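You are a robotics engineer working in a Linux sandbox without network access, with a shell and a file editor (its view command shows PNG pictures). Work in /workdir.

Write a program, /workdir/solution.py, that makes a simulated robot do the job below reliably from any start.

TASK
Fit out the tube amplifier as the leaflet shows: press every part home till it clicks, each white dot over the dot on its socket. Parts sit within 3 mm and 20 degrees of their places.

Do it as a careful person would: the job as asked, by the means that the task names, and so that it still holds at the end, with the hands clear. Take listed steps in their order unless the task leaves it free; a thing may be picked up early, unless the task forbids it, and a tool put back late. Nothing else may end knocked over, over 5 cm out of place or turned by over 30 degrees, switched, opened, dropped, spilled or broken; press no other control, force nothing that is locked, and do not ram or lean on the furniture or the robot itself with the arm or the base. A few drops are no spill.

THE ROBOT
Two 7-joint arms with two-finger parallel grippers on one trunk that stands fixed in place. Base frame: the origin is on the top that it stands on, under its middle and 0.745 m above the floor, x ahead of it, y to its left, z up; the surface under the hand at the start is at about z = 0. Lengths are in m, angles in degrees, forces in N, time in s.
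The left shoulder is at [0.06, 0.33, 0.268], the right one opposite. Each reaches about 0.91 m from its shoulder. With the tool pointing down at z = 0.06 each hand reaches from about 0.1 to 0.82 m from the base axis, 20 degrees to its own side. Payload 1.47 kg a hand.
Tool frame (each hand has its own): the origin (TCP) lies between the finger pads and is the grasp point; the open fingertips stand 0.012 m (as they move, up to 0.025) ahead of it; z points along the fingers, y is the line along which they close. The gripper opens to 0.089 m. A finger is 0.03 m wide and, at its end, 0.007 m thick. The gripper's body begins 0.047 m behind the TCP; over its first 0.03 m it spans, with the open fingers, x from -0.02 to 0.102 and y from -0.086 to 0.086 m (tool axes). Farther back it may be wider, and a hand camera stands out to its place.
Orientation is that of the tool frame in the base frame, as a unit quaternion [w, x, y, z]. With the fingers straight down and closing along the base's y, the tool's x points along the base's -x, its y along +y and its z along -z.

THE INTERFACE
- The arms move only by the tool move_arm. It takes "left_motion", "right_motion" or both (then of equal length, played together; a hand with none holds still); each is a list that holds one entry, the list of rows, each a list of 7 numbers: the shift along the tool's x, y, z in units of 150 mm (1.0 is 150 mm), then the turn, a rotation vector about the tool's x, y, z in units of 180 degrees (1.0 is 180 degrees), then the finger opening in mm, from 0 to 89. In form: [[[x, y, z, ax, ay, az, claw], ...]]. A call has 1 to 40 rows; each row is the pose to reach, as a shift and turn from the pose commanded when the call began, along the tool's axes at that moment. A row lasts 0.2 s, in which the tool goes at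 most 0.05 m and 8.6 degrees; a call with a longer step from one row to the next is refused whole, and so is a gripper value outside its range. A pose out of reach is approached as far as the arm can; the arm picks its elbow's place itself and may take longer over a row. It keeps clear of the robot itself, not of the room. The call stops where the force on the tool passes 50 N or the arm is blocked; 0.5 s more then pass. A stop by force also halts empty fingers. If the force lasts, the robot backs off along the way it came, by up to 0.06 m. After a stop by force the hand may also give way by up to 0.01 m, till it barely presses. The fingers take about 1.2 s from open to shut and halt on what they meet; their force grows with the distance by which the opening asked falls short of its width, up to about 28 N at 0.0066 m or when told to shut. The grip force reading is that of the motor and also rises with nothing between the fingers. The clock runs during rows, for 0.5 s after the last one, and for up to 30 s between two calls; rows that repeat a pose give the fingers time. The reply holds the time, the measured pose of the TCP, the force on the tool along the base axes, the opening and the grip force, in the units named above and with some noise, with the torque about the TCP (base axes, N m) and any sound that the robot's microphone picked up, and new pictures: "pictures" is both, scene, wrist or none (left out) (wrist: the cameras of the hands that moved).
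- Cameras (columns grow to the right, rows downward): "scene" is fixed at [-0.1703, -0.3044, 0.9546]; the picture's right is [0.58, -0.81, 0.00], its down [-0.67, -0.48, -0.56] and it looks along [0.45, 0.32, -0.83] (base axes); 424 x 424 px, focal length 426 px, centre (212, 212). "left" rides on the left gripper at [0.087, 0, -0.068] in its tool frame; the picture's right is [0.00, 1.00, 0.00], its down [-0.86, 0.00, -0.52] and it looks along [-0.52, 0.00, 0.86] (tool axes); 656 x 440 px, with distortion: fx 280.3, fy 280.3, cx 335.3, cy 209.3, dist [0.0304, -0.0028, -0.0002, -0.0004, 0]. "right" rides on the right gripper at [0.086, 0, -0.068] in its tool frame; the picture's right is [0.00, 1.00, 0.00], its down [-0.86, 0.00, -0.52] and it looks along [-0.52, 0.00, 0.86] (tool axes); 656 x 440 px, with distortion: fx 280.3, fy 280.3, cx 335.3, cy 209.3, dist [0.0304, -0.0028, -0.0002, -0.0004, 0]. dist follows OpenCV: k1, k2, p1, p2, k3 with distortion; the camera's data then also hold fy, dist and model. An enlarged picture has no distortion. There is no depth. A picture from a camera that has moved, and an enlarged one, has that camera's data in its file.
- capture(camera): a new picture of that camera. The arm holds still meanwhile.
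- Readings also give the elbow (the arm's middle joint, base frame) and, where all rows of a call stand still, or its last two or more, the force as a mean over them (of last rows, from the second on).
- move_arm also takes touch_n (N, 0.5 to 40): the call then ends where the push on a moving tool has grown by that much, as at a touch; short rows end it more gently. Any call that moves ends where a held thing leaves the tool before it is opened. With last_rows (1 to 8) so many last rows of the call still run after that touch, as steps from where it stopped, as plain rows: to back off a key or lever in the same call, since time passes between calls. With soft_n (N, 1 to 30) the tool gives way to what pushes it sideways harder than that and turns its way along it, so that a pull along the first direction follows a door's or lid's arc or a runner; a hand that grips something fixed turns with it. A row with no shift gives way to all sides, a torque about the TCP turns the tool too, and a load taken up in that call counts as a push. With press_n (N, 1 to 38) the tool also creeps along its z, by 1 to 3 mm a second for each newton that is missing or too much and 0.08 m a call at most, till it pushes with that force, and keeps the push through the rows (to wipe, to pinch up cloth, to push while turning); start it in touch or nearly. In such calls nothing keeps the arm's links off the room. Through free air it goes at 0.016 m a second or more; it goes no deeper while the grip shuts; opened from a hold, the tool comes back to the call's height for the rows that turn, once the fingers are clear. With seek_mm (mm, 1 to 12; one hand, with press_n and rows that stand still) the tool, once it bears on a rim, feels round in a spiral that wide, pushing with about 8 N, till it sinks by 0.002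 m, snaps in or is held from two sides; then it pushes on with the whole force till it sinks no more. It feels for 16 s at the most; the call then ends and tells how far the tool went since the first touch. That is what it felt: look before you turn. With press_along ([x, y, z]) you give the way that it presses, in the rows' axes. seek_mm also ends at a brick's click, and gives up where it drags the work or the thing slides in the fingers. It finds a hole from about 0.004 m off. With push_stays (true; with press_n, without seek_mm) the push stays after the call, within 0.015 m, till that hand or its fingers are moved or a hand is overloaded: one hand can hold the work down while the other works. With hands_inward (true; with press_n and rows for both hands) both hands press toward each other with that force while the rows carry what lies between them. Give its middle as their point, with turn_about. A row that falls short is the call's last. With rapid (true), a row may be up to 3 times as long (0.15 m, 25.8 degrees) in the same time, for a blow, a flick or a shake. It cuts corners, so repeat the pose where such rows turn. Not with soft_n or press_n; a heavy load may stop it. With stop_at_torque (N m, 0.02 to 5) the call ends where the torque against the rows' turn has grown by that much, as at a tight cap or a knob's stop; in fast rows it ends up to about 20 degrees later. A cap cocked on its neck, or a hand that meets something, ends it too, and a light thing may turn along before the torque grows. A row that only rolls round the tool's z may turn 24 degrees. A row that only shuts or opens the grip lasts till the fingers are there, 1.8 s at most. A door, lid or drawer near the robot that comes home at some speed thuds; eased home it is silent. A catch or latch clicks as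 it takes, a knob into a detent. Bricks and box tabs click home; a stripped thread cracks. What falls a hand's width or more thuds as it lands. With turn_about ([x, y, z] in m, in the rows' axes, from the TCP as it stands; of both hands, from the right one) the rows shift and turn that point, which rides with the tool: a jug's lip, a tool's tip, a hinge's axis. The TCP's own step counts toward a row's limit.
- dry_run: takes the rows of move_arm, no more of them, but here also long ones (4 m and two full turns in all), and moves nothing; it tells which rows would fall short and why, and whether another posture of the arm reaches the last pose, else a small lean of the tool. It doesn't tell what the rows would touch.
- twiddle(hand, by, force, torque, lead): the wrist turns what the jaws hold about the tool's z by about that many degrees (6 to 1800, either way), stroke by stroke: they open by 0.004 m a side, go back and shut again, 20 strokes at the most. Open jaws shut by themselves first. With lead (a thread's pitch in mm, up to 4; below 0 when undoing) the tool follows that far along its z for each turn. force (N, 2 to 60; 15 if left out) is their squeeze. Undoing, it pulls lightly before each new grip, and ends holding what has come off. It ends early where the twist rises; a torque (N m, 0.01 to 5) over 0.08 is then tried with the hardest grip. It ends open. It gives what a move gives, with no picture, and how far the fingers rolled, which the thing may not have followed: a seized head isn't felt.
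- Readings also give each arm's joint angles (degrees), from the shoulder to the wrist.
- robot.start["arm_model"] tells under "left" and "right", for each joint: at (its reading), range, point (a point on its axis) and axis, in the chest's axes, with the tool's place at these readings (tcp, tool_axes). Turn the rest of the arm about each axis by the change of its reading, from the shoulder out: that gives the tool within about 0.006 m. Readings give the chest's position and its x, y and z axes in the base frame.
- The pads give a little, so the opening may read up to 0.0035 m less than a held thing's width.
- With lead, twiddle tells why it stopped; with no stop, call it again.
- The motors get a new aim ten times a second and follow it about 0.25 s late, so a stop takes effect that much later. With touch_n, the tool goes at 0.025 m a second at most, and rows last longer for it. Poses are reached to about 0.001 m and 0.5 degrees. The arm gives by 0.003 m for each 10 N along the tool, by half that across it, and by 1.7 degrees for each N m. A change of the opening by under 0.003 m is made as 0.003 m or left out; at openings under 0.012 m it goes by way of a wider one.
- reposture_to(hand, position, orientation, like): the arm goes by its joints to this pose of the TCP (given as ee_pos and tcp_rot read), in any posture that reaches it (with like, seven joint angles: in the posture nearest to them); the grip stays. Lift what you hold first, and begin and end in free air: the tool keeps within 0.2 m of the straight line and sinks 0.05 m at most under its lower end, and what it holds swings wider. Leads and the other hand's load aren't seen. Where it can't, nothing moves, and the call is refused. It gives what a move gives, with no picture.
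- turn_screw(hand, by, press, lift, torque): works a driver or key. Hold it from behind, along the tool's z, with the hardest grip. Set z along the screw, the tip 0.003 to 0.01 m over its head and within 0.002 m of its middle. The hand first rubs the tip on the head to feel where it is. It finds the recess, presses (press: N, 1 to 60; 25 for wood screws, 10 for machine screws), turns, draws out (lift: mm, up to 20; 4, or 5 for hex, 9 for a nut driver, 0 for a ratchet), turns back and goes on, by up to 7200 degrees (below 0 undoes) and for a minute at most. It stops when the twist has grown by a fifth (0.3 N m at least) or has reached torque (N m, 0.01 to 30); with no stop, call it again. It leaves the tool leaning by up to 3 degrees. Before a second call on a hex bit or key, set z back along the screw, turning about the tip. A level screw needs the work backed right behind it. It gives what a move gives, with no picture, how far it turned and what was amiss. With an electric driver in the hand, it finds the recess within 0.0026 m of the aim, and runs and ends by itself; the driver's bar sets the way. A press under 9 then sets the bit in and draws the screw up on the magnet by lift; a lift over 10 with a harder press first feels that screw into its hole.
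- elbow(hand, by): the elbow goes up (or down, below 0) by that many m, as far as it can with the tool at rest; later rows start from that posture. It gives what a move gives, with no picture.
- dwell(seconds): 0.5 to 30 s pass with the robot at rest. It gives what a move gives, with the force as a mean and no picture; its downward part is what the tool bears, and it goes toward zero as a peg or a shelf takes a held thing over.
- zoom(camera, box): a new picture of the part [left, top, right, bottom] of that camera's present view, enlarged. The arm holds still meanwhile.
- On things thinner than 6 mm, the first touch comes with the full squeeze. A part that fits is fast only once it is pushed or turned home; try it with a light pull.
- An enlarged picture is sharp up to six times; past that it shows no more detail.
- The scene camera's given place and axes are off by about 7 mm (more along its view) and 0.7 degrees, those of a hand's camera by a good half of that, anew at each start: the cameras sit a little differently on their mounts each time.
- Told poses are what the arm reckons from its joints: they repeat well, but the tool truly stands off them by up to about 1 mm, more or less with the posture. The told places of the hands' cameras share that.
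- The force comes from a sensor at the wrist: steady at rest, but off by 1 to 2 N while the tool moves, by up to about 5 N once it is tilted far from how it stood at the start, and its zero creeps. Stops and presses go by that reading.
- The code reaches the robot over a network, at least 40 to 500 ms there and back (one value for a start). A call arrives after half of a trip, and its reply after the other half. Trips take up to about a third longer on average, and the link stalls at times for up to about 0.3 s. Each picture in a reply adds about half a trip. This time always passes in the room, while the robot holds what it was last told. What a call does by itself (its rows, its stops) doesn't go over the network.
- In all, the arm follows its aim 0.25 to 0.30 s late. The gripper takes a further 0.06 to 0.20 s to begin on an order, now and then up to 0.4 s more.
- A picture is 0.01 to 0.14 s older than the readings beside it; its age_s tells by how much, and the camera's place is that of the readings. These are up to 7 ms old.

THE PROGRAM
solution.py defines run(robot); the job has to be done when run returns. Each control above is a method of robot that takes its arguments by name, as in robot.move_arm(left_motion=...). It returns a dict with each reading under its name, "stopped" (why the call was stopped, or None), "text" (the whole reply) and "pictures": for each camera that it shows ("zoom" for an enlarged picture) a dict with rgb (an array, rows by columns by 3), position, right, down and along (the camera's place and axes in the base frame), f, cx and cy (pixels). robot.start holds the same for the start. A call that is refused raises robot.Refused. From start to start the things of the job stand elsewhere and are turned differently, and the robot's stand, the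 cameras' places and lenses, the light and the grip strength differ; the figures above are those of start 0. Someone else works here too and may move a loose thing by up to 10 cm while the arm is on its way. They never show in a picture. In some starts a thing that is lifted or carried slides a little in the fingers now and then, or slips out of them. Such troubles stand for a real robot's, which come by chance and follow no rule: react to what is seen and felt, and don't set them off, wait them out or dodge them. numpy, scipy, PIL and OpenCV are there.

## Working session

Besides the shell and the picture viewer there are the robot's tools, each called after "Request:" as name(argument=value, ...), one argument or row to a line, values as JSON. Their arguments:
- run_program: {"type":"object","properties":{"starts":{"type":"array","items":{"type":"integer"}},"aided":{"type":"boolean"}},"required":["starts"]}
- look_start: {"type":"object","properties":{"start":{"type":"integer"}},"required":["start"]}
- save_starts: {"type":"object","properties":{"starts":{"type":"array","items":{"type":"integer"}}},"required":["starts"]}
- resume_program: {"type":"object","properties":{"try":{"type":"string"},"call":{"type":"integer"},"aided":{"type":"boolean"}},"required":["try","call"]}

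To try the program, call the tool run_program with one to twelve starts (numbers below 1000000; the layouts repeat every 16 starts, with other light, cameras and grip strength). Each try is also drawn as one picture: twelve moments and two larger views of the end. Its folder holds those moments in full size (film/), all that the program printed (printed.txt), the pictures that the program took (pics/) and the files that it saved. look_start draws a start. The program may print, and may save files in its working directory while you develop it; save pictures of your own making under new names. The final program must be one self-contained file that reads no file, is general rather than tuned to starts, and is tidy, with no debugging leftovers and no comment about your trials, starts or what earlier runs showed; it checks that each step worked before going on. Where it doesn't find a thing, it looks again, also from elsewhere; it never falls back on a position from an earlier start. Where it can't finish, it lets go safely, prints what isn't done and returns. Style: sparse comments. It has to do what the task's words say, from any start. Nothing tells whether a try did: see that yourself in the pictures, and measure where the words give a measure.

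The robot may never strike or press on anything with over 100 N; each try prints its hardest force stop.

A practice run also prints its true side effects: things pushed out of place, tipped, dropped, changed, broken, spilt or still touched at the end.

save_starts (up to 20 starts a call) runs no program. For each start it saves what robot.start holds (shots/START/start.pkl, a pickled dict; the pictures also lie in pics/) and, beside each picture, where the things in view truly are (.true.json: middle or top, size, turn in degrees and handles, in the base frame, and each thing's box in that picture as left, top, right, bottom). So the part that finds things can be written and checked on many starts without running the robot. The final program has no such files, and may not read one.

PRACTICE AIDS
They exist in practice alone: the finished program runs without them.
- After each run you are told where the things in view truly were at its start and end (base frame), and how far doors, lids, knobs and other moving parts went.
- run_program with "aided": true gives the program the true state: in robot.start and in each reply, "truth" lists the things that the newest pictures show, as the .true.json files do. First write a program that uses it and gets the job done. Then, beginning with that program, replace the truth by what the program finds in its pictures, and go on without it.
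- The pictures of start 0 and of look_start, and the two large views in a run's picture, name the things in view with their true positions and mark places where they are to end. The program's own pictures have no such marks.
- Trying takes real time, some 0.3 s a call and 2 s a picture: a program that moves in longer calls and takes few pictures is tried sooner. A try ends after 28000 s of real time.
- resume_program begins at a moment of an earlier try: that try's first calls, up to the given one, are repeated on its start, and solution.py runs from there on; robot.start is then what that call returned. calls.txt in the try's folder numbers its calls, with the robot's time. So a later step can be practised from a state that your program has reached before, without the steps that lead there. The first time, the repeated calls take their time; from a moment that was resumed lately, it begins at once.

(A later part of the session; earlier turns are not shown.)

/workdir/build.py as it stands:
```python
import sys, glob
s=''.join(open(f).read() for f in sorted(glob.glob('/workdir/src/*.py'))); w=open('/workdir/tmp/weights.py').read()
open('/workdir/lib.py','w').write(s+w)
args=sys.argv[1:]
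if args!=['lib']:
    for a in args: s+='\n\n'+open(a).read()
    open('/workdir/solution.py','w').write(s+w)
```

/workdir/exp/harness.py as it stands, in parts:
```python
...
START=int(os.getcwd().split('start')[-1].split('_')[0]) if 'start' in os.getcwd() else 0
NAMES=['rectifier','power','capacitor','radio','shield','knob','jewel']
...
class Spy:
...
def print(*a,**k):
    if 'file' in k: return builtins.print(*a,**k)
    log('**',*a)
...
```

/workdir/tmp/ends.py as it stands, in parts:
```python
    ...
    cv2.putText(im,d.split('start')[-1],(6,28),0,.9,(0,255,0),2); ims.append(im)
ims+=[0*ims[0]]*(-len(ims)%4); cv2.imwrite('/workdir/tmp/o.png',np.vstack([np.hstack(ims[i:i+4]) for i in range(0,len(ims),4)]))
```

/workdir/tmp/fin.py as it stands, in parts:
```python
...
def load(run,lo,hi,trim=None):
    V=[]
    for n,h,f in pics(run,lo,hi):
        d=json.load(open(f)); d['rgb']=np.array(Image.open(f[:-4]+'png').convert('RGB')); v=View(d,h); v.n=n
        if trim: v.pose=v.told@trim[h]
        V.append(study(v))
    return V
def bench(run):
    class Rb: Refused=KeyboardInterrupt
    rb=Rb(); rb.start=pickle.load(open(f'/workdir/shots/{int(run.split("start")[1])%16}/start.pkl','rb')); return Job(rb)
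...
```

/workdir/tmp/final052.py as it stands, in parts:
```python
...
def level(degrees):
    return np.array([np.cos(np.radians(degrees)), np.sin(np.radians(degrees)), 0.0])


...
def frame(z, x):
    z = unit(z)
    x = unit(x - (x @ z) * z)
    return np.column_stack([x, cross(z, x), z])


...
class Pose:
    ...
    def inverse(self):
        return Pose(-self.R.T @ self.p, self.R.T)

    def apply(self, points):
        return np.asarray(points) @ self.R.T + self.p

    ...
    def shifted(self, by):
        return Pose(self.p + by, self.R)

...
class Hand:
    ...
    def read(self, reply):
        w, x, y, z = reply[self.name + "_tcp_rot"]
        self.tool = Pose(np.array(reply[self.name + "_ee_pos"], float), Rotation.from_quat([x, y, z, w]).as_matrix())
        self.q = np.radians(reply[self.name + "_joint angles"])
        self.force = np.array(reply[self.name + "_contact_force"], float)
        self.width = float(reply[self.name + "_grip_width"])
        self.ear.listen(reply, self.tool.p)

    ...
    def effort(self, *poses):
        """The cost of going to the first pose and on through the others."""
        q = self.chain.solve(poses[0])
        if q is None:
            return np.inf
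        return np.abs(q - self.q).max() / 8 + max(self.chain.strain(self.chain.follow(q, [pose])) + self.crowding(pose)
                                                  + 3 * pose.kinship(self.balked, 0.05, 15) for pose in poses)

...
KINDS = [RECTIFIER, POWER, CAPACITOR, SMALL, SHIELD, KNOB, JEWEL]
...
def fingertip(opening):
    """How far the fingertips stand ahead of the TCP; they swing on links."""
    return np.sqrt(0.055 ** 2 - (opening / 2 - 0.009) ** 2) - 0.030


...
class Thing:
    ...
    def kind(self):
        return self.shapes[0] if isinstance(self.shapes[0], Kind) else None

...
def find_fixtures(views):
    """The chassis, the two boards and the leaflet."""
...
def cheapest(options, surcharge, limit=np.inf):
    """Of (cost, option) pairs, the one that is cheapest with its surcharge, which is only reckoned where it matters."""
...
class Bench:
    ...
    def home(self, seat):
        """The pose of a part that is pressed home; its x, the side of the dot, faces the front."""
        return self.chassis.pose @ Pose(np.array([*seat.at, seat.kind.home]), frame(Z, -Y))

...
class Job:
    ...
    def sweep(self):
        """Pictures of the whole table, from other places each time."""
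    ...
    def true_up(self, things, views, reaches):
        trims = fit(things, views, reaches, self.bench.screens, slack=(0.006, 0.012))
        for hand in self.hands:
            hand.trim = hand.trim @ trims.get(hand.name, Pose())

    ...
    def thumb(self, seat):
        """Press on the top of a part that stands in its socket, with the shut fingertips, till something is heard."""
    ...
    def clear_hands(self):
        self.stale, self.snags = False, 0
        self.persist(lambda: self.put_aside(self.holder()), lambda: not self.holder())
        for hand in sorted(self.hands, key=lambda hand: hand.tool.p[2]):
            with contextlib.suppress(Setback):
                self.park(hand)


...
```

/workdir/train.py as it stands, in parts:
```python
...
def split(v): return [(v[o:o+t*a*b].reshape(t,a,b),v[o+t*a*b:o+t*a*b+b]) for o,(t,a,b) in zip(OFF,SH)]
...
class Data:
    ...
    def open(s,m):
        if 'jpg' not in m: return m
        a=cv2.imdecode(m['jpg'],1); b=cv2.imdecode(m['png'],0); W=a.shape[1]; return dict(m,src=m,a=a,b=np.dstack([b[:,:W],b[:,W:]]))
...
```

View /workdir/runs/052_start275/film.png

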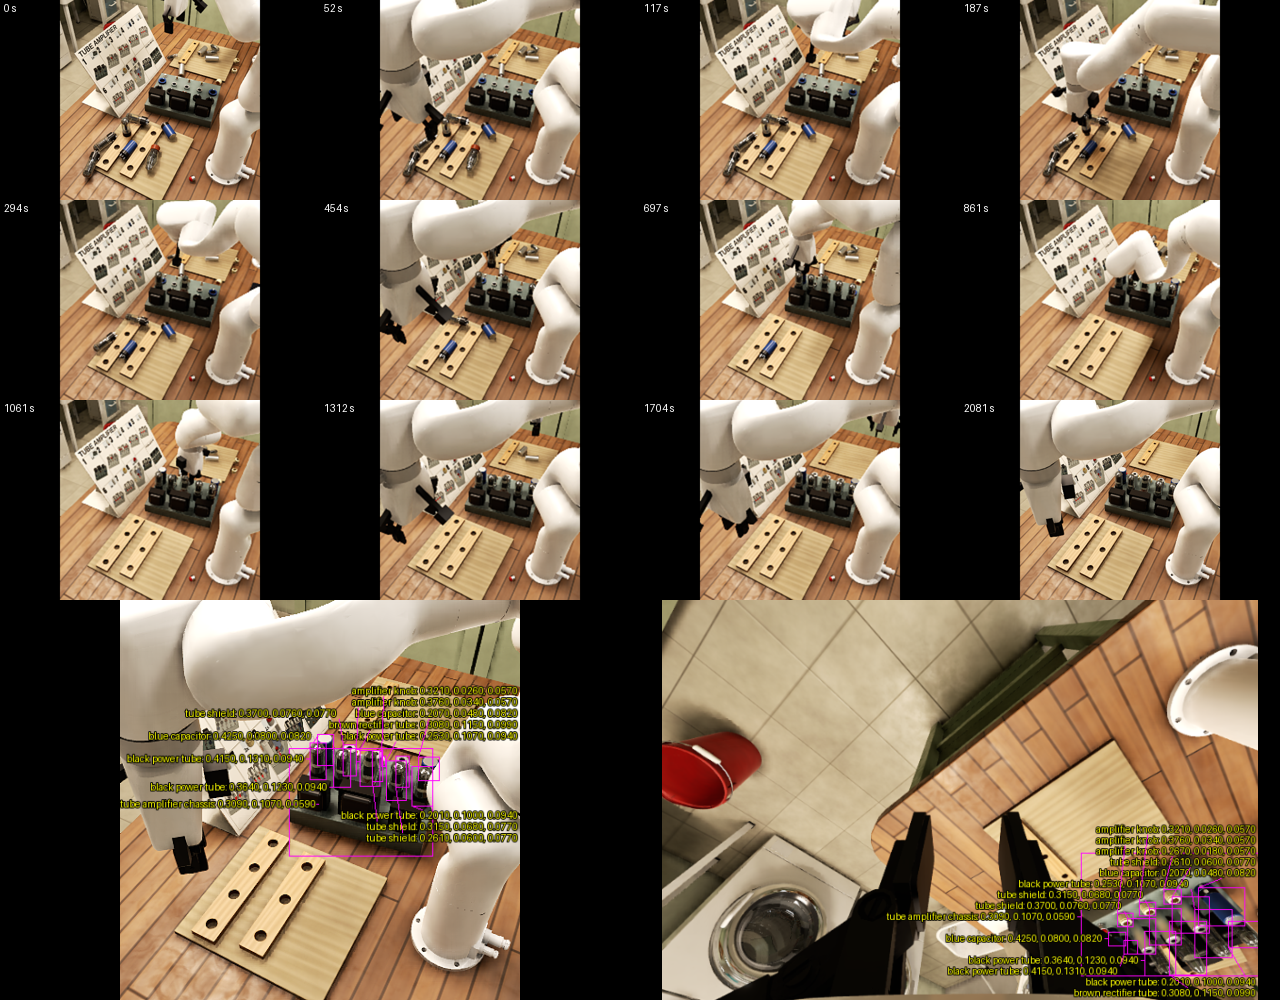

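View /workdir/runs/052_start278/film.png

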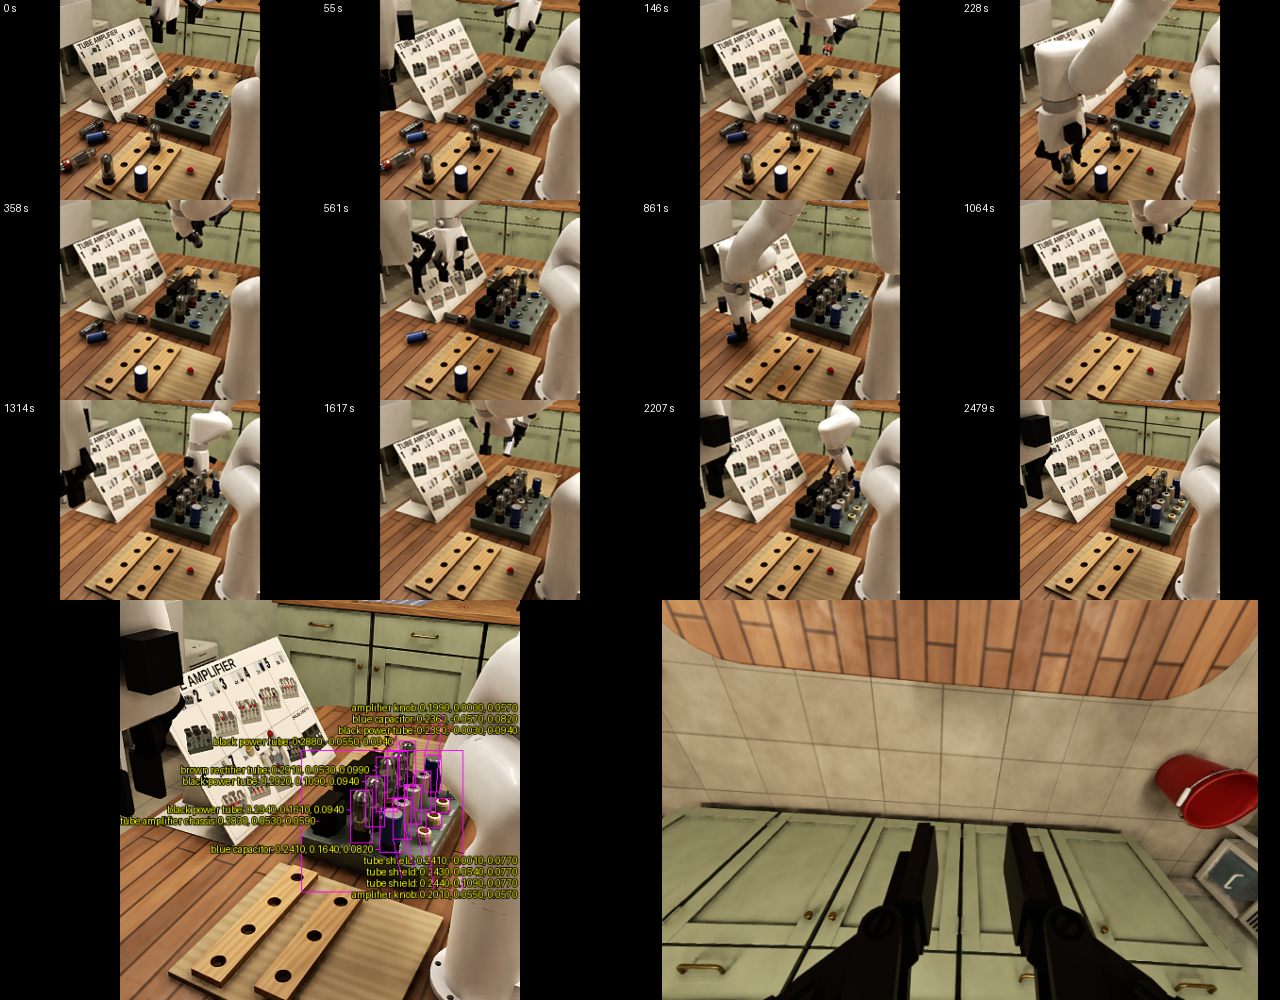

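```bash
cd /workdir && export OMP_NUM_THREADS=1 && cat > tmp/lastpics.py <<'EOF'
"""python3 tmp/lastpics.py RUN START.. : last four wrist pictures of each"""
import cv2,numpy as np,glob,sys
rows=[]
for s in sys.argv[2:]:
    fs=sorted(glob.glob(f'/workdir/runs/{sys.argv[1]}_start{s}/pics/*.png'),key=lambda f:int(f.split('/')[-1].split('_')[0]))[-3:]
    r=[]
    for f in fs:
        im=cv2.resize(cv2.imread(f),(656,440)); cv2.putText(im,s+' '+f.split('/')[-1],(6,24),0,.7,(0,255,0),2); r.append(im)
    rows.append(np.hstack(r))
cv2.imwrite('/workdir/tmp/o.png',np.vstack(rows))
EOF
python3 tmp/lastpics.py 052 275 278 283; grep -n "def " src/g_job.py | cut -c1-140; tail -12 runs/052_start278/calls.txt
```

```text
6:    def __init__(self, robot):
14:    def other(self, hand):
17:    def holder(self):
20:    def obstacles(self, hand, without=None):
27:    def travel(self, hand, goal, opening=None):
40:    def cross_over(self, hand, goal, opening):
74:    def park(self, hand, work=None):
87:    def back_off(self):
94:    def sweep(self):
109:    def survey(self):
126:    def true_up(self, things, views, reaches):
131:    def look(self, hand, part, earlier):
149:        def surcharge(option):
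162:    def recheck(self, fixtures, views):
174:    def seat_stretch(self, hand, seat):
177:    def serving(self, hand, kind):
180:    def choose_grip(self, hand, part, limit=20):
185:        def reach(grip):
195:    def fetch(self, kind, among):
222:    def take(self, hand, part, views):
252:    def bring_in(self, hand):
263:        def surcharge(option):
273:    def coax(self, hand, part, limit):
288:        def afterwards(shift):
292:        def surcharge(option):
310:    def shut(self, hand, grip, part):
322:    def set_down(self, hand):
346:        def goal_for(spot, R, offset, patch):
350:        def surcharge(option):
366:    def put_aside(self, hand):
375:    def meeting_places(self, hand):
383:    def pass_over(self, giver):
394:        def surcharge(option):
420:    def confirm(self, hand, views):
427:    def inspect(self, hand, place=None):
449:    def measure(self, hand, views):
463:    def best_seat(self, hand, held, width):
469:        def surcharge(option):
480:    def insert(self, hand):
503:    def take_aim(self, hand, goal):
515:    def push(self, hand, seat, goal):
551:    def sink(self, hand, seat, goal, deep):
568:    def caught(hand):
578:    def thumb(self, seat):
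596:    def pull_out(self, seat):
613:    def press(self, seat):
623:    def mend(self):
638:    def step(self, kind):
661:    def persist(self, step, finished):
678:    def fit_all(self, kind):
680:        def work_left():
690:    def clear_hands(self):
698:def run(robot):
1285 2460.4 s move_arm
1286 2461.6 s move_arm
1287 2463.0 s move_arm
1288 2464.2 s move_arm
1289 2465.5 s move_arm
1290 2466.7 s move_arm
1291 2467.9 s move_arm
1292 2469.2 s move_arm
1293 2470.9 s move_arm
1294 2472.8 s move_arm
1295 2474.7 s move_arm
1296 2478.2 s reposture_to
```

View /workdir/tmp/o.png

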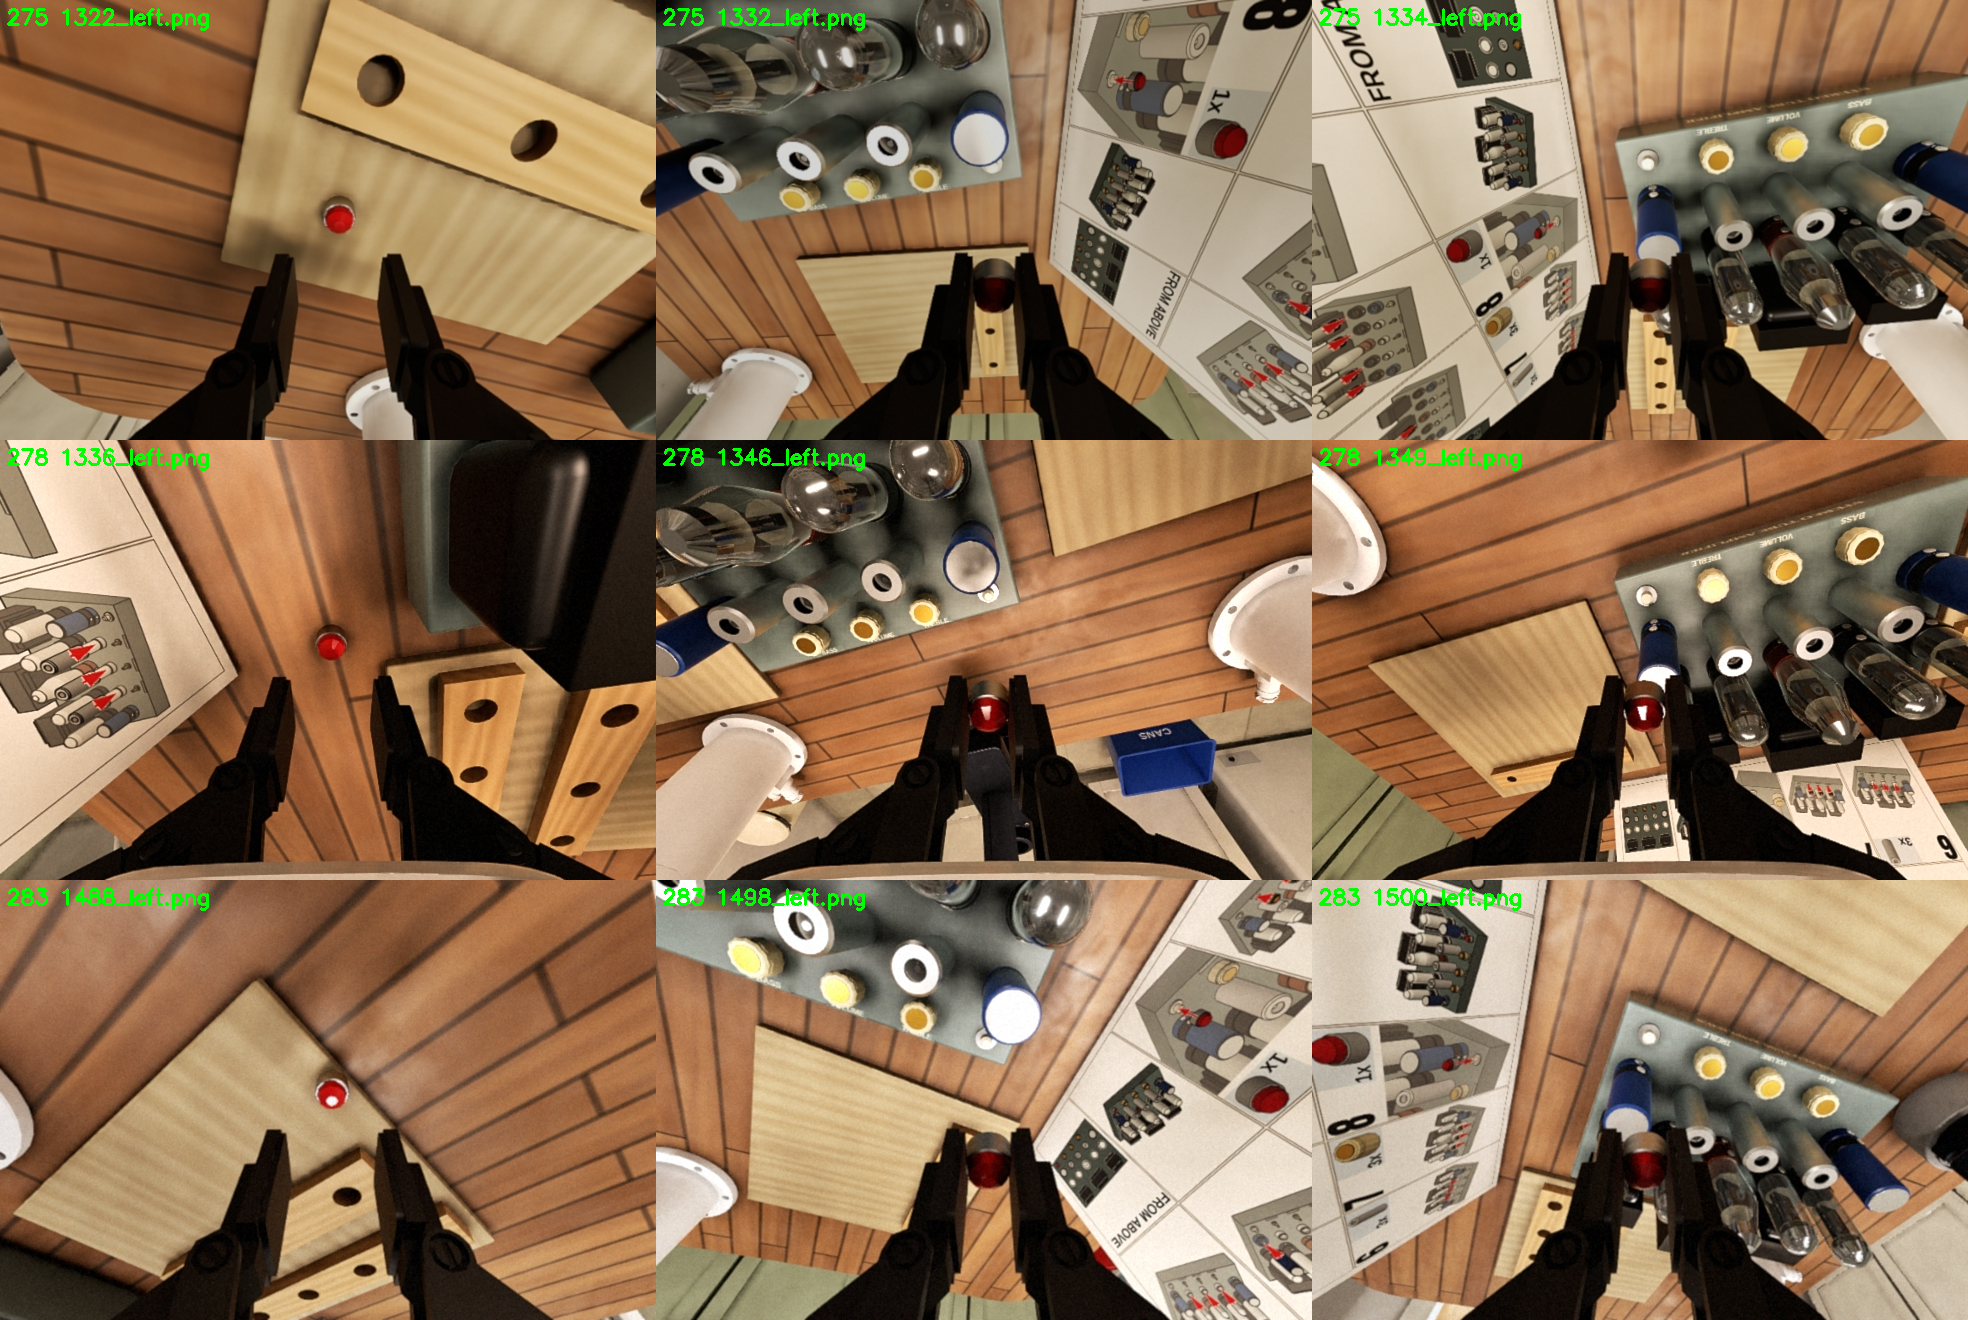

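```bash
cd /workdir && cat exp/r262.py; echo ------; cat exp/harness.py | head -90; echo ------; sed -n 478,720p src/g_job.py; for s in 275 278 279 281; do tail -1 runs/052_start$s/calls.txt; done
```

```text
CAP=2300
def run(robot):
    global SPY
    now=robot.start
    SPY=Spy(robot); SPY.start=pickle.load(open('/workdir/shots/262/start.pkl','rb')); J=SPY.job=Job(SPY)
    for h in J.hands: h.read(now); h.aim=h.tool; h.asked=h.width
    try:
        V=J.sweep(); J.bench.fixtures=find_fixtures(V); J.true_up(J.bench.fixtures,V,(16,10,6,4))
        for s in J.bench.seats[:10]: s.filled=s.pressed=s.clicked=True
        T=[np.array(t['centre']) for v in V for t in v.rec['truth'] if 'shield' in t['name']]
        for s in J.bench.seats[10:13]: s.filled=s.pressed=s.clicked=any(np.linalg.norm((t-J.bench.home(s).p)[:2])<.012 for t in T)
        log('filled',[s.filled for s in J.bench.seats[10:13]])
        J.fit_all(SHIELD); J.clear_hands()
    except Exception: log(traceback.format_exc()[-1500:])
around('look',None,lambda J,r,h,part,e:log('    look',r if r=='FAIL' else round(1000*np.linalg.norm((r.pose.p-part.middle)[:2]))))
------
import pickle, time, os, traceback
np.set_printoptions(precision=1,suppress=True,linewidth=170)
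START=int(os.getcwd().split('start')[-1].split('_')[0]) if 'start' in os.getcwd() else 0
NAMES=['rectifier','power','capacitor','radio','shield','knob','jewel']
def labels(k):
    out=[]
    for l in pickle.load(open(f'/workdir/tmp/lab{k}.pkl','rb')):
        kind=KINDS[l['kind']]; ax=np.sin(np.radians(l['tilt']))*level(l['az'])+np.cos(np.radians(l['tilt']))*Z
        out.append(Thing([kind],along(np.array(l['c'])-ax*kind.length/2,ax)))
    return out
class Spy:
    def __init__(s,robot): s.r=robot; s.start=robot.start; s.Refused=robot.Refused; s.n=0; s.truth=robot.start.get('truth',[]); s.t=0; s.job=None
    def __getattr__(s,name):
        def call(**k):
            try: r=getattr(s.r,name)(**k)
            except s.Refused as e: log('   REFUSED',name,str(e)[:200],k.get('position'),np.round(k.get('like',0)),[np.degrees(h.q).round() for h in s.job.hands]); raise
            if name=='reposture_to':
                q=np.array(r[k['hand']+'_joint angles']); h=s.job.hands[k['hand']=='right']
                print(s.n,k['hand'],'dq',np.abs(q-np.degrees(h.q)).max().round(),'t',round(r['time_s']-s.t,1),'dev',np.abs(q-k['like']).max().round(),'q',q.round(),'elbow z',r[k['hand']+'_elbow'][2],'err',(np.array(r[k['hand']+'_ee_pos'])-k['position'])*1000,file=MOVES,flush=True)
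            if s.t>CAP: raise TimeUp()
            s.n+=1; s.last=r['text']; s.t=r.get('time_s',s.t); s.truth=r.get('truth',s.truth)
            h=re.search('heard:.*',r['text'])
            if h: log('   ',h.group(0))
            if r.get('stopped') and 'as much as was asked' not in r['stopped']: log('   STOPPED',r['stopped'][:200])
            return r
        return call
class TimeUp(Exception): pass
EXTRA=dict; CAP=2600; ONLY=None; SPY=None; MOVES=open('moves.txt','w'); LOG=open('log.txt','w'); PICS=open('views.pkl','wb')
def log(*a): print(f'[{SPY.n} {SPY.t:.0f}s]',*a,file=LOG,flush=True)
def true_of(kind,point):
    c=[t for t in SPY.truth if NAMES[kind.label-8] in t['name']]
    return min(c,key=lambda t:np.linalg.norm(point-t['centre'])) if c else None
def versus(tag,kind,pose):
    m=pose.apply(Z*kind.length/2); t=true_of(kind,m)
    if t: log('   ',tag,'true-est',(t['centre']-m)*1000,'tilt',t['tilt'],round(angle(pose.axis,Z)),'yaw',t['yaw'],round(wrap(heading(pose.R[:,0])+90)))
    return t
def tup(P): return (P.p.copy(),P.R.copy())
_view=Hand.capture
def view(self):
    v=_view(self); J=SPY.job; import inspect as I
    stack=[f.function for f in I.stack(0)]
    v.rec=dict(jpg=cv2.imencode('.jpg',v.rgb,[1,96,cv2.IMWRITE_JPEG_SAMPLING_FACTOR,cv2.IMWRITE_JPEG_SAMPLING_FACTOR_444])[1],hand=v.hand,f=v.f,centre=v.centre,size=v.size,opening=self.width,
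        told=tup(v.told),tool=tup(v.tool),pose=tup(v.pose),stack=stack,n=SPY.n,truth=SPY.truth,hands=[(tup(h.tool),h.width,h.held and (h.held.kind.label,tup(h.held.pose))) for h in J.hands],
        fixtures=[([CHASSIS,TUBE_BOARD,SMALL_BOARD,LEAFLET].index(t.shapes),tup(t.pose)) for t in J.bench.fixtures],loose=[(t.kind.label,tup(t.pose)) for t in J.bench.loose],done=[s.filled for s in J.bench.seats],**EXTRA())
    pickle.dump(v.rec,PICS); PICS.flush(); return v
Hand.capture=view
def show(x): return x.name if isinstance(x,(Hand,Kind)) else (x.kind.name,x.at) if isinstance(x,Seat) else (x.middle*1000).round() if isinstance(x,Thing) and x.kind else ''
def around(name,before=None,after=None,cls=Job):
    f=getattr(cls,name)
    def g(self,*a,**k):
        if before: before(self,*a)
        try: r=f(self,*a,**k)
        except Setback:
            if after: after(self,'FAIL',*a)
            raise
        if after: after(self,r,*a)
        return r
    setattr(cls,name,g)
for n in ('survey','fetch','take','set_down','pass_over','insert','thumb','pull_out','mend','coax'): around(n,lambda J,*a,n=n:log(n,*map(show,a)))
def _surveyed(J,r):
    B=J.bench; log('    found',[sum(p.kind is k for p in B.loose) for k in KINDS],'fix',[([CHASSIS,TUBE_BOARD,SMALL_BOARD,LEAFLET].index(t.shapes),round(t.support,2)) for t in B.fixtures],'trim',[(h.trim.p*1000).round(1).tolist() for h in J.hands])
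around('survey',None,_surveyed)
def _shut0(J,hand,grip,part): log('    grip',hand.name,grip.use,f'cost {grip.cost:.1f} lean {angle(hand.tool.axis,-Z):.0f} w {grip.width*1000:.1f} open {grip.opening*1000:.0f} F',hand.force); versus('before',part.kind,part.pose)
around('shut',_shut0,lambda J,r,hand,*a:log(f'    width {hand.width*1000:.1f} force',hand.force))
_refind=refind
def refind(held,views):
    r=_refind(held,views); log('    refind',(r.ends-held.ends).ravel()*1000,round(r.support,2),r.matched); return r
_dot=find_dot
def find_dot(part,views):
    r=_dot(part,views); log('    dot',round(r[0]),round(r[1])); return r
def _measured(J,r,hand,views):
    if hand.held: log('    held foot',hand.held.pose.p*1000,'tilt',np.degrees(hand.held.pose.axis[:2]),round(hand.held.support,2)); versus('held',hand.held.kind,hand.tool@hand.held.pose)
around('measure',None,_measured)
def _re0(J,fx,views):
    out=[]
    for t in fx: s=replace(t); fit([s],views,(9,5,3,3)); out.append((round(s.support,2),int(s.seen),round(1000*s.pose.gap(t.pose)[0],1)))
    if any(a<.6 and b>50 or c>1.5 for a,b,c in out): log('    recheck',out)
around('recheck',_re0)
def _push0(J,hand,seat,goal):
    J._goal=goal
    if SPY.truth: hand.capture()
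    log('    seat',hand.name,seat.at,'try',seat.tries,'tool x',round(heading(goal.R[:,0])),'chassis',round(heading(J.bench.chassis.pose.R[:,0])),'lean',round(angle(goal.axis,-Z),1)); versus('hover',seat.kind,hand.tool@hand.held.pose); J._home=seat.kind.home; J._c=J.ear.clicks
def _push1(J,r,hand,seat,goal):
    d=(hand.tool.p-goal.p)*1000; log('    pushed',seat.kind.name,r,'clicks',J.ear.clicks-J._c,'F',hand.force,'off base',d[:2],'tool',(goal.R.T@d)[:2],'z %.1f'%d[2]); versus('home',seat.kind,J.bench.home(seat))
around('push',_push0,_push1)
_caught=Job.caught
def caught(hand): r=_caught(hand); log('    caught',r); return r
Job.caught=staticmethod(caught)
def _go(h,r,goal,*a):
    if r=='FAIL': log('    short',h.name,(h.tool.p*1000).round(),'goal',(goal.p*1000).round(),'turn',round(h.tool.gap(goal)[1]),'q',[np.degrees(k.q).round() for k in SPY.job.hands],'F',h.force)
------
        return cheapest([(seats[seat] + yaws[yaw], (seat, yaw)) for seat in seats for yaw in yaws], surcharge)

    def insert(self, hand):
        kind, bench, ear = hand.held.kind, self.bench, self.ear
        choice = self.best_seat(hand, hand.held, hand.width)[1]
        if not choice:
            if self.wary and any(map(bench.on_chassis, bench.loose)):
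                raise Moved("something seems to lie on the chassis")
            self.snags += 2 if self.serving(hand, kind) < 6 else 6
            return self.pass_over(hand) if kind.waists else self.set_down(hand)
        (seat, yaw), clicks = choice, ear.clicks
        from_home = Pose().rolled(yaw) @ hand.held.pose.inverse()
        self.park(self.other(hand), bench.home(seat).p)
        self.take_aim(hand, bench.home(seat) @ from_home)
        goal = bench.home(seat) @ from_home
        self.travel(hand, goal.shifted(Z * (kind.hover - kind.home)))
        seat.tries, hand.sure = seat.tries + 1, False
        self.push(hand, seat, goal)
        clicked = ear.clicks > clicks
        if not clicked and kind is not SHIELD and not self.caught(hand):
            raise Setback(f"the {kind.name} is not in its socket")
        seat.hand, seat.grip = hand, replace(hand.grip, tool=bench.home(seat).inverse() @ hand.tool)
        seat.filled, seat.pressed, seat.clicked = True, clicked, clicked
        hand.let_go(0.008, Z * (kind.length - kind.reach + 0.025))

    def take_aim(self, hand, goal):
        """Find the chassis anew from over the goal, with the camera on opposite sides so that its error cancels."""
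        high, views = goal.shifted(Z * (0.18 - goal.apply(body(hand.width, hand.held))[:, 2].min())), []
        about = cheapest([(9 - abs(roll) / 20, high.rolled(roll)) for roll in (180, 150, -150, 120, -120)], hand.effort)[1]
        if about:
            with contextlib.suppress(Blocked):
                self.travel(hand, about)
                views.append(hand.capture())
        self.travel(hand, high)
        views.append(hand.capture())
        self.recheck([self.bench.chassis], views)

    def push(self, hand, seat, goal):
        """Feel about for the mouth of the socket, and press the part in."""
        kind, ear, clicks, free = seat.kind, self.ear, self.ear.clicks, hand.force
        lattice = [kind.play * 3 ** 0.5 * (i * level(0) + j * level(60)) for i in range(-3, 4) for j in range(-3, 4)]
        offsets = sorted((goal.R @ way * [1, 1, 0] for way in lattice if np.linalg.norm(way) < 0.003), key=np.linalg.norm)
        rim = kind.rim - kind.home
        clear, deep, first = rim + (0.008 if kind.waists else 0.003), rim / 2, True
        if hand.feel(goal.shifted(Z * clear), 5, 0.004):
            hand.move(hand.aim.shifted(Z * 0.006))
            raise Setback(f"the {kind.name} meets something over its socket")
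        while offsets:
            offset = offsets.pop(0)
            aim = goal.shifted(offset)
            hand.move(aim.shifted(Z * clear))
            aside = (hand.force - free) * [1, 1, 0]
            if np.linalg.norm(aside) > 1.2:
                offsets = [other for other in offsets if (other - offset) @ unit(aside) > 0.0003]
                continue
            entered = self.sink(hand, seat, aim, deep)
            over = hand.tool.p[2] - goal.p[2]
            if first and not entered and over < rim + (0.003 if kind.dot else -0.001):
                hand.ease()
                entered = self.caught(hand) and self.sink(hand, seat, aim, max(rim, over + 0.001))
            if ear.pops and ear.clicks == clicks:
                back = aim if entered else goal
                hand.move(back.shifted(Z * over))
                hand.move(hand.aim)
                if ear.pops:
                    hand.feel(back.shifted(Z * (kind.hover - kind.home)), 8, 0.004)
                    raise Setback(f"a part has come loose at the {kind.name}")
            if entered:
                return hand.ease()
            clear, deep, first = max(rim + 0.003 if first else clear, over + 0.002), max(deep, over - 0.0035), False
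            hand.move(aim.shifted(Z * clear))
        raise Setback(f"the {kind.name} does not go into its socket")

    def sink(self, hand, seat, goal, deep):
        """Bear down on the socket, firmly once the part gives way or is less than deep over its goal; tells which."""
        kind, clicks, entered, touched = seat.kind, self.ear.clicks, False, None
        for push in hand.bear(goal.shifted(-Z * 0.005)):
            off, clicked = hand.tool.p - goal.p, self.ear.clicks > clicks
            if push > 2.5 and touched is None:
                touched, deep = off[2], max(deep, off[2] - (0.003 if kind.probe < 5 else 0.0015))
            entered |= clicked or off[2] < deep
            if not clicked and np.linalg.norm(off[:2]) > 0.004:
                hand.ease()
                hand.feel(hand.aim.shifted(Z * (kind.hover - kind.home)), 8, 0.004)
                raise Setback(f"the {kind.name} slides off its socket")
            if push > (3 if clicked else kind.firm if entered else kind.probe + min(seat.tries - 1, 6)):
                break
        return entered

    @staticmethod
    def caught(hand):
        """Whether the socket holds the part from both sides."""
        here = hand.aim
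        for way in (1, -1):
            met = hand.feel(here.shifted(way * 0.006 * here.R[:, 1]), 3, 0.001)
            hand.move(here)
            if not met:
                return False
        return True

    def thumb(self, seat):
        """Press on the top of a part that stands in its socket, with the shut fingertips, till something is heard."""
        hand, kind, ear, home = seat.hand, seat.kind, self.ear, self.bench.home(seat)
        top = Pose(home.apply(Z * (kind.length + fingertip(0))), frame(-Z, home.R @ seat.grip.tool.R[:, 0]))
        self.park(self.other(hand), home.p)
        self.travel(hand, top.shifted(Z * 0.022), 0)
        hand.feel(top.shifted(Z * 0.007), 4, 0.004)
        before = ear.clicks, len(ear.pops)
        for push in hand.bear(top.shifted(-Z * 0.005)):
            over, heard = hand.tool.p[2] - top.p[2], before != (ear.clicks, len(ear.pops))
            if push > (3 if heard else 2 * kind.probe if over > 0.7 * (kind.rim - kind.home) else 45):
                break
        hand.ease()
        hand.move(top.shifted(Z * 0.022), stride=0.015)
        if over < -0.005 and not heard:
            seat.filled = False
            raise Moved(f"the {kind.name} no longer stands in its socket")

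    def pull_out(self, seat):
        """Take hold again of a part in its socket and pull; tells whether it came out, and is now in the hand."""
        hand, kind, home = seat.hand, seat.kind, self.bench.home(seat)
        tool, clear = home @ seat.grip.tool, Z * (kind.length - kind.reach + 0.025)
        self.park(self.other(hand), home.p)
        self.travel(hand, tool.shifted(clear), seat.grip.width + 0.008)
        hand.feel(tool, 5, 0.004)
        self.shut(hand, seat.grip, Thing([kind], home))
        seat.filled = any(pull > 18 for pull in hand.bear(tool.shifted(Z * (kind.rim - kind.home + 0.003))))
        hand.ease()
        if seat.filled:
            hand.let_go(0.008, clear)
        else:
            hand.sure = False
            hand.feel(hand.aim.shifted(Z * (kind.hover - kind.rim)), 8, 0.004)
        return not seat.filled

    def press(self, seat):
        """Press home a part that has not clicked yet. One that still does not is taken out, to be put in afresh."""
        ear, clicks = self.ear, self.ear.clicks
        self.thumb(seat)
        seat.clicked, pops = ear.clicks > clicks, len(ear.pops)
        if not seat.clicked and seat.tries < 5 and self.pull_out(seat):
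            del ear.pops[pops:]
            raise Setback(f"the {seat.kind.name} did not click")
        seat.pressed = True

    def mend(self):
        """Press again on the parts around the place where one popped loose, till it clicks."""
        bench, pops, count = self.bench, self.ear.pops, len(self.ear.pops)
        uppermost = {seat.at: seat for seat in bench.seats if seat.filled}.values()
        for seat in sorted(uppermost, key=lambda seat: np.linalg.norm((bench.home(seat).p - pops[-1])[:2]))[:3]:
            if not seat.pressed and self.pull_out(seat):
                return
            self.thumb(seat)
            if len(pops) < count:
                return
        pops.pop()
        print("A part was heard to come loose and has not clicked again.")

    # ---- the whole

    def step(self, kind):
        hand = self.holder()
        if self.stale:
            self.survey()
        elif not hand:
            # Putting on a shield can loosen the tube in it, so no shield is pressed home before all are on.
            if self.ear.pops:
                self.mend()
            elif self.bench.unpressed() and not (kind is SHIELD and self.bench.vacant(kind)):
                self.press(self.bench.unpressed()[0])
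            else:
                self.fetch(kind, self.bench.loose)
        elif hand.grip.use == SHIFT or hand.held.kind is not kind or self.snags > 5 or self.ear.pops:
            self.put_aside(hand)
        elif hand.grip.use == WAIST:
            self.pass_over(hand)
        elif hand.sure:
            self.insert(hand)
        elif kind.waists:
            self.inspect(hand)
        else:
            self.set_down(hand)

    def persist(self, step, finished):
        """Repeat a step till the work is finished, backing off after each setback; tells whether it was."""
        patience, troubled = 80, False
        while not finished() and patience > 0:
            patience -= 6 if self.stale else 1
            try:
                if troubled:
                    self.back_off()
                troubled = False
                step()
            except (Setback, self.robot.Refused, ValueError, cv2.error) as setback:
                print(f"Setback: {setback}")
                self.snags += 1
                self.stale |= isinstance(setback, Moved)
                troubled = True
        return finished()

    def fit_all(self, kind):
        """One step of the leaflet; tells whether it got done."""
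        def work_left():
            return 2 * len(self.bench.vacant(kind)) + len(self.bench.unpressed()) + len(self.ear.pops)

        while left := work_left():
            for hand in self.hands:
                hand.balked.clear()
            if not self.persist(lambda: self.step(kind), lambda: work_left() < left):
                return False
        return True

    def clear_hands(self):
        self.stale, self.snags = False, 0
        self.persist(lambda: self.put_aside(self.holder()), lambda: not self.holder())
        for hand in sorted(self.hands, key=lambda hand: hand.tool.p[2]):
            with contextlib.suppress(Setback):
                self.park(hand)


def run(robot):
    job = Job(robot)
    for kind in KINDS:
        if not job.fit_all(kind):
            break
    job.clear_hands()
    undone = [seat.kind.name for seat in job.bench.seats if not (seat.filled and seat.clicked)]
    print("Not pressed home: " + ", ".join(undone) if undone else "Every part is pressed home.")
1295 2080.4 s reposture_to
1296 2478.2 s reposture_to
1309 1947.0 s reposture_to
1269 2139.3 s reposture_to
```

Request:
save_starts(
  starts=[275,278,279],
)

```text
shots/275: start.pkl, pics/000_scene.true.json, pics/000_right.true.json, pics/000_left.true.json
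shots/278: start.pkl, pics/000_scene.true.json, pics/000_right.true.json, pics/000_left.true.json
shots/279: start.pkl, pics/000_scene.true.json, pics/000_right.true.json, pics/000_left.true.json
```

```bash
cd /workdir && export OMP_NUM_THREADS=1 && cat > exp/chk.py <<'EOF'
CAP=9999
def run(robot):
    global SPY
    now=robot.start
    SPY=Spy(robot); SPY.start=pickle.load(open(f'/workdir/shots/{START}/start.pkl','rb')); J=SPY.job=Job(SPY)
    for h in J.hands: h.read(now); h.aim=h.tool; h.asked=h.width
    try:
        V=J.sweep(); J.bench.fixtures=find_fixtures(V); J.true_up(J.bench.fixtures,V,(16,10,6,4))
        for s in J.bench.seats: s.filled=s.pressed=s.clicked=True
        T={(t['name'],tuple(t['centre']),t.get('tilt')) for v in V for t in v.rec['truth'] if any(n in t['name'] for n in NAMES[2:])}
        for t in sorted(T,key=str): print(t)
        if START==279:
            s=min((s for s in J.bench.seats if s.kind is KINDS[2]),key=lambda s:J.bench.home(s).p[1]); home=J.bench.home(s)
            hand=J.hands[1]; top=home.apply(Z*(s.kind.length+fingertip(0)))
            tool=cheapest([(0,Pose(top,frame(-Z,level(a)))) for a in range(0,360,30)],lambda p:hand.effort(p,p.shifted(Z*.04)))[1]
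            class G: pass
            s.hand,s.grip=hand,G(); s.grip.tool=home.inverse()@tool; c=J.ear.clicks
            J.thumb(s); print('thumbed',home.p*1000,'new clicks',J.ear.clicks-c,'pops',len(J.ear.pops))
            J.clear_hands()
    except Exception: print(traceback.format_exc()[-1500:])
EOF
python3 build.py exp/harness.py exp/chk.py
```

```text
(no output)
```

Request:
resume_program(
  try="052_start279",
  call=1309,
  aided=true,
)

```text
start 279: the program ran to its end; ended at 2026 s after 64 calls; force stops 0; side effects: none; picture: runs/054_start279/film.png
truly, at the start (base frame, m): tube amplifier chassis middle [0.238, 0.006, 0.059], turned -90.0 degrees; black power tube middle [0.528, 0.298, 0.016], turned -1.0 degrees; black power tube middle [0.245, 0.348, 0.026], turned -5.0 degrees; black power tube middle [0.33, 0.238, 0.026], turned -6.0 degrees; black power tube middle [0.222, 0.42, 0.026], turned 111.0 degrees; blue capacitor middle [0.439, 0.393, 0.024], turned 1.0 degrees; blue capacitor middle [0.269, 0.178, 0.027], turned 92.0 degrees; small radio tube middle [0.294, -0.162, 0.017], turned 122.0 degrees; tube shield middle [0.474, -0.306, 0.014], turned -11.0 degrees; small radio tube middle [0.349, -0.158, 0.016], turned 49.0 degrees; tube shield middle [0.439, -0.414, 0.021], turned -1.0 degrees; small radio tube middle [0.251, -0.282, 0.02], turned -169.0 degrees; tube shield middle [0.281, -0.341, 0.024], turned -177.0 degrees; amplifier knob middle [0.22, -0.226, 0.019], turned 139.0 degrees; amplifier knob middle [0.174, -0.233, 0.019], turned -72.0 degrees; amplifier knob middle [0.213, -0.35, 0.019], turned 78.0 degrees
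truly, at the end (base frame, m): tube amplifier chassis middle [0.238, 0.006, 0.059], turned -90.0 degrees; black power tube middle [0.247, -0.102, 0.094], turned -89.0 degrees; black power tube middle [0.245, 0.062, 0.094], turned -91.0 degrees; black power tube middle [0.246, -0.05, 0.094], turned -94.0 degrees; black power tube middle [0.245, 0.114, 0.094], turned -91.0 degrees; brown rectifier tube middle [0.246, 0.006, 0.099], turned -92.0 degrees; blue capacitor middle [0.195, -0.105, 0.082], turned -91.0 degrees; blue capacitor middle [0.193, 0.115, 0.082], turned -93.0 degrees; tube shield middle [0.197, 0.06, 0.077], turned -59.0 degrees; tube shield middle [0.198, -0.05, 0.077], turned 143.0 degrees; tube shield middle [0.198, 0.005, 0.077], turned -166.0 degrees; amplifier knob middle [0.156, 0.005, 0.057], turned 22.0 degrees; amplifier knob middle [0.156, 0.06, 0.058], turned 109.0 degrees; amplifier knob middle [0.156, -0.05, 0.057], turned -20.0 degrees; pilot lamp jewel middle [0.154, -0.105, 0.058], turned 35.0 degrees; first tube amplifier parts board middle [0.285, 0.305, 0.011], turned -90.0 degrees
```

Request:
resume_program(
  try="052_start278",
  call=1296,
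  aided=true,
)

```text
start 278: the program ran to its end; ended at 2548 s after 39 calls; force stops 0; side effects: none; picture: runs/055_start278/film.png
truly, at the start (base frame, m): tube amplifier chassis middle [0.283, 0.053, 0.059], turned -92.0 degrees; black power tube middle [0.367, 0.46, 0.06], turned -85.0 degrees; black power tube middle [0.556, 0.287, 0.016], turned -15.0 degrees; black power tube middle [0.318, 0.294, 0.058], turned -47.0 degrees; black power tube middle [0.459, 0.17, 0.016], turned -88.0 degrees; brown rectifier tube middle [0.493, 0.427, 0.019], turned 155.0 degrees; blue capacitor middle [0.281, 0.445, 0.048], turned -71.0 degrees; blue capacitor middle [0.509, 0.316, 0.016], turned -42.0 degrees; small radio tube middle [0.36, -0.112, 0.017], turned 54.0 degrees; tube shield middle [0.46, -0.222, 0.024], turned -5.0 degrees; small radio tube middle [0.49, -0.31, 0.015], turned -45.0 degrees; tube shield middle [0.378, -0.278, 0.024], turned 12.0 degrees; small radio tube middle [0.469, -0.154, 0.02], turned 80.0 degrees; tube shield middle [0.31, -0.31, 0.024], turned -4.0 degrees; amplifier knob middle [0.237, -0.141, 0.019], turned 31.0 degrees; amplifier knob middle [0.203, -0.338, 0.019], turned -7.0 degrees
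truly, at the end (base frame, m): tube amplifier chassis middle [0.283, 0.053, 0.059], turned -92.0 degrees; black power tube middle [0.294, 0.161, 0.094], turned -91.0 degrees; black power tube middle [0.288, -0.055, 0.094], turned -92.0 degrees; black power tube middle [0.292, 0.109, 0.094], turned -93.0 degrees; black power tube middle [0.289, -0.003, 0.094], turned -92.0 degrees; brown rectifier tube middle [0.291, 0.053, 0.099], turned -97.0 degrees; blue capacitor middle [0.241, 0.164, 0.082], turned -90.0 degrees; blue capacitor middle [0.236, -0.057, 0.082], turned -89.0 degrees; tube shield middle [0.241, -0.001, 0.077], turned -82.0 degrees; tube shield middle [0.243, 0.054, 0.077], turned 53.0 degrees; tube shield middle [0.244, 0.109, 0.077], turned 71.0 degrees; amplifier knob middle [0.201, 0.055, 0.057], turned -87.0 degrees; amplifier knob middle [0.199, 0.0, 0.057], turned -125.0 degrees; first tube amplifier parts board middle [0.277, 0.365, 0.011], turned -93.0 degrees
```

Request:
resume_program(
  try="052_start275",
  call=1295,
  aided=true,
)

```text
start 275: the program ran to its end; ended at 2137 s after 39 calls; force stops 0; side effects: none; picture: runs/056_start275/film.png
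truly, at the start (base frame, m): tube amplifier chassis middle [0.309, 0.107, 0.059], turned 8.0 degrees; black power tube middle [0.457, 0.534, 0.025], turned 142.0 degrees; black power tube middle [0.469, 0.44, 0.025], turned 144.0 degrees; black power tube middle [0.42, 0.372, 0.06], turned -60.0 degrees; black power tube middle [0.416, 0.304, 0.037], turned -86.0 degrees; brown rectifier tube middle [0.287, 0.419, 0.029], turned -29.0 degrees; blue capacitor middle [0.377, 0.433, 0.027], turned 174.0 degrees; blue capacitor middle [0.293, 0.289, 0.027], turned 56.0 degrees; small radio tube middle [0.319, -0.316, 0.021], turned 69.0 degrees; tube shield middle [0.396, -0.062, 0.019], turned -149.0 degrees; small radio tube middle [0.484, -0.145, 0.017], turned 39.0 degrees; tube shield middle [0.299, -0.213, 0.024], turned -67.0 degrees; small radio tube middle [0.317, -0.272, 0.021], turned 128.0 degrees; tube shield middle [0.364, -0.25, 0.024], turned 172.0 degrees; amplifier knob middle [0.176, -0.189, 0.009], turned -145.0 degrees; amplifier knob middle [0.216, -0.072, 0.012], turned 0.0 degrees
truly, at the end (base frame, m): tube amplifier chassis middle [0.309, 0.107, 0.059], turned 8.0 degrees; black power tube middle [0.201, 0.1, 0.094], turned 6.0 degrees; black power tube middle [0.364, 0.123, 0.094], turned 4.0 degrees; black power tube middle [0.415, 0.131, 0.094], turned 8.0 degrees; black power tube middle [0.253, 0.107, 0.094], turned 10.0 degrees; brown rectifier tube middle [0.308, 0.115, 0.099], turned 11.0 degrees; blue capacitor middle [0.207, 0.048, 0.082], turned 7.0 degrees; blue capacitor middle [0.425, 0.08, 0.082], turned 7.0 degrees; tube shield middle [0.315, 0.068, 0.077], turned 37.0 degrees; tube shield middle [0.37, 0.076, 0.077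], turned -167.0 degrees; tube shield middle [0.261, 0.06, 0.077], turned 80.0 degrees; amplifier knob middle [0.376, 0.034, 0.057], turned -163.0 degrees; amplifier knob middle [0.321, 0.026, 0.057], turned 40.0 degrees; first tube amplifier parts board middle [0.335, 0.405, 0.011], turned -90.0 degrees; second tube amplifier parts board middle [0.337, -0.222, 0.011], turned -88.0 degrees
```

```bash
cd /workdir && cp tmp/final052.py solution.py && cmp solution.py runs/052_start275/solution.py && echo "restored = the file run 052 ran"; for d in 054_start279 055_start278 056_start275; do echo "== $d"; cat runs/$d/printed.txt | cut -c1-160; grep -i "heard\|STOPPED" runs/$d/log.txt | cut -c1-200; done
```

```text
restored = the file run 052 ran
== 054_start279
== 055_start278
== 056_start275
```

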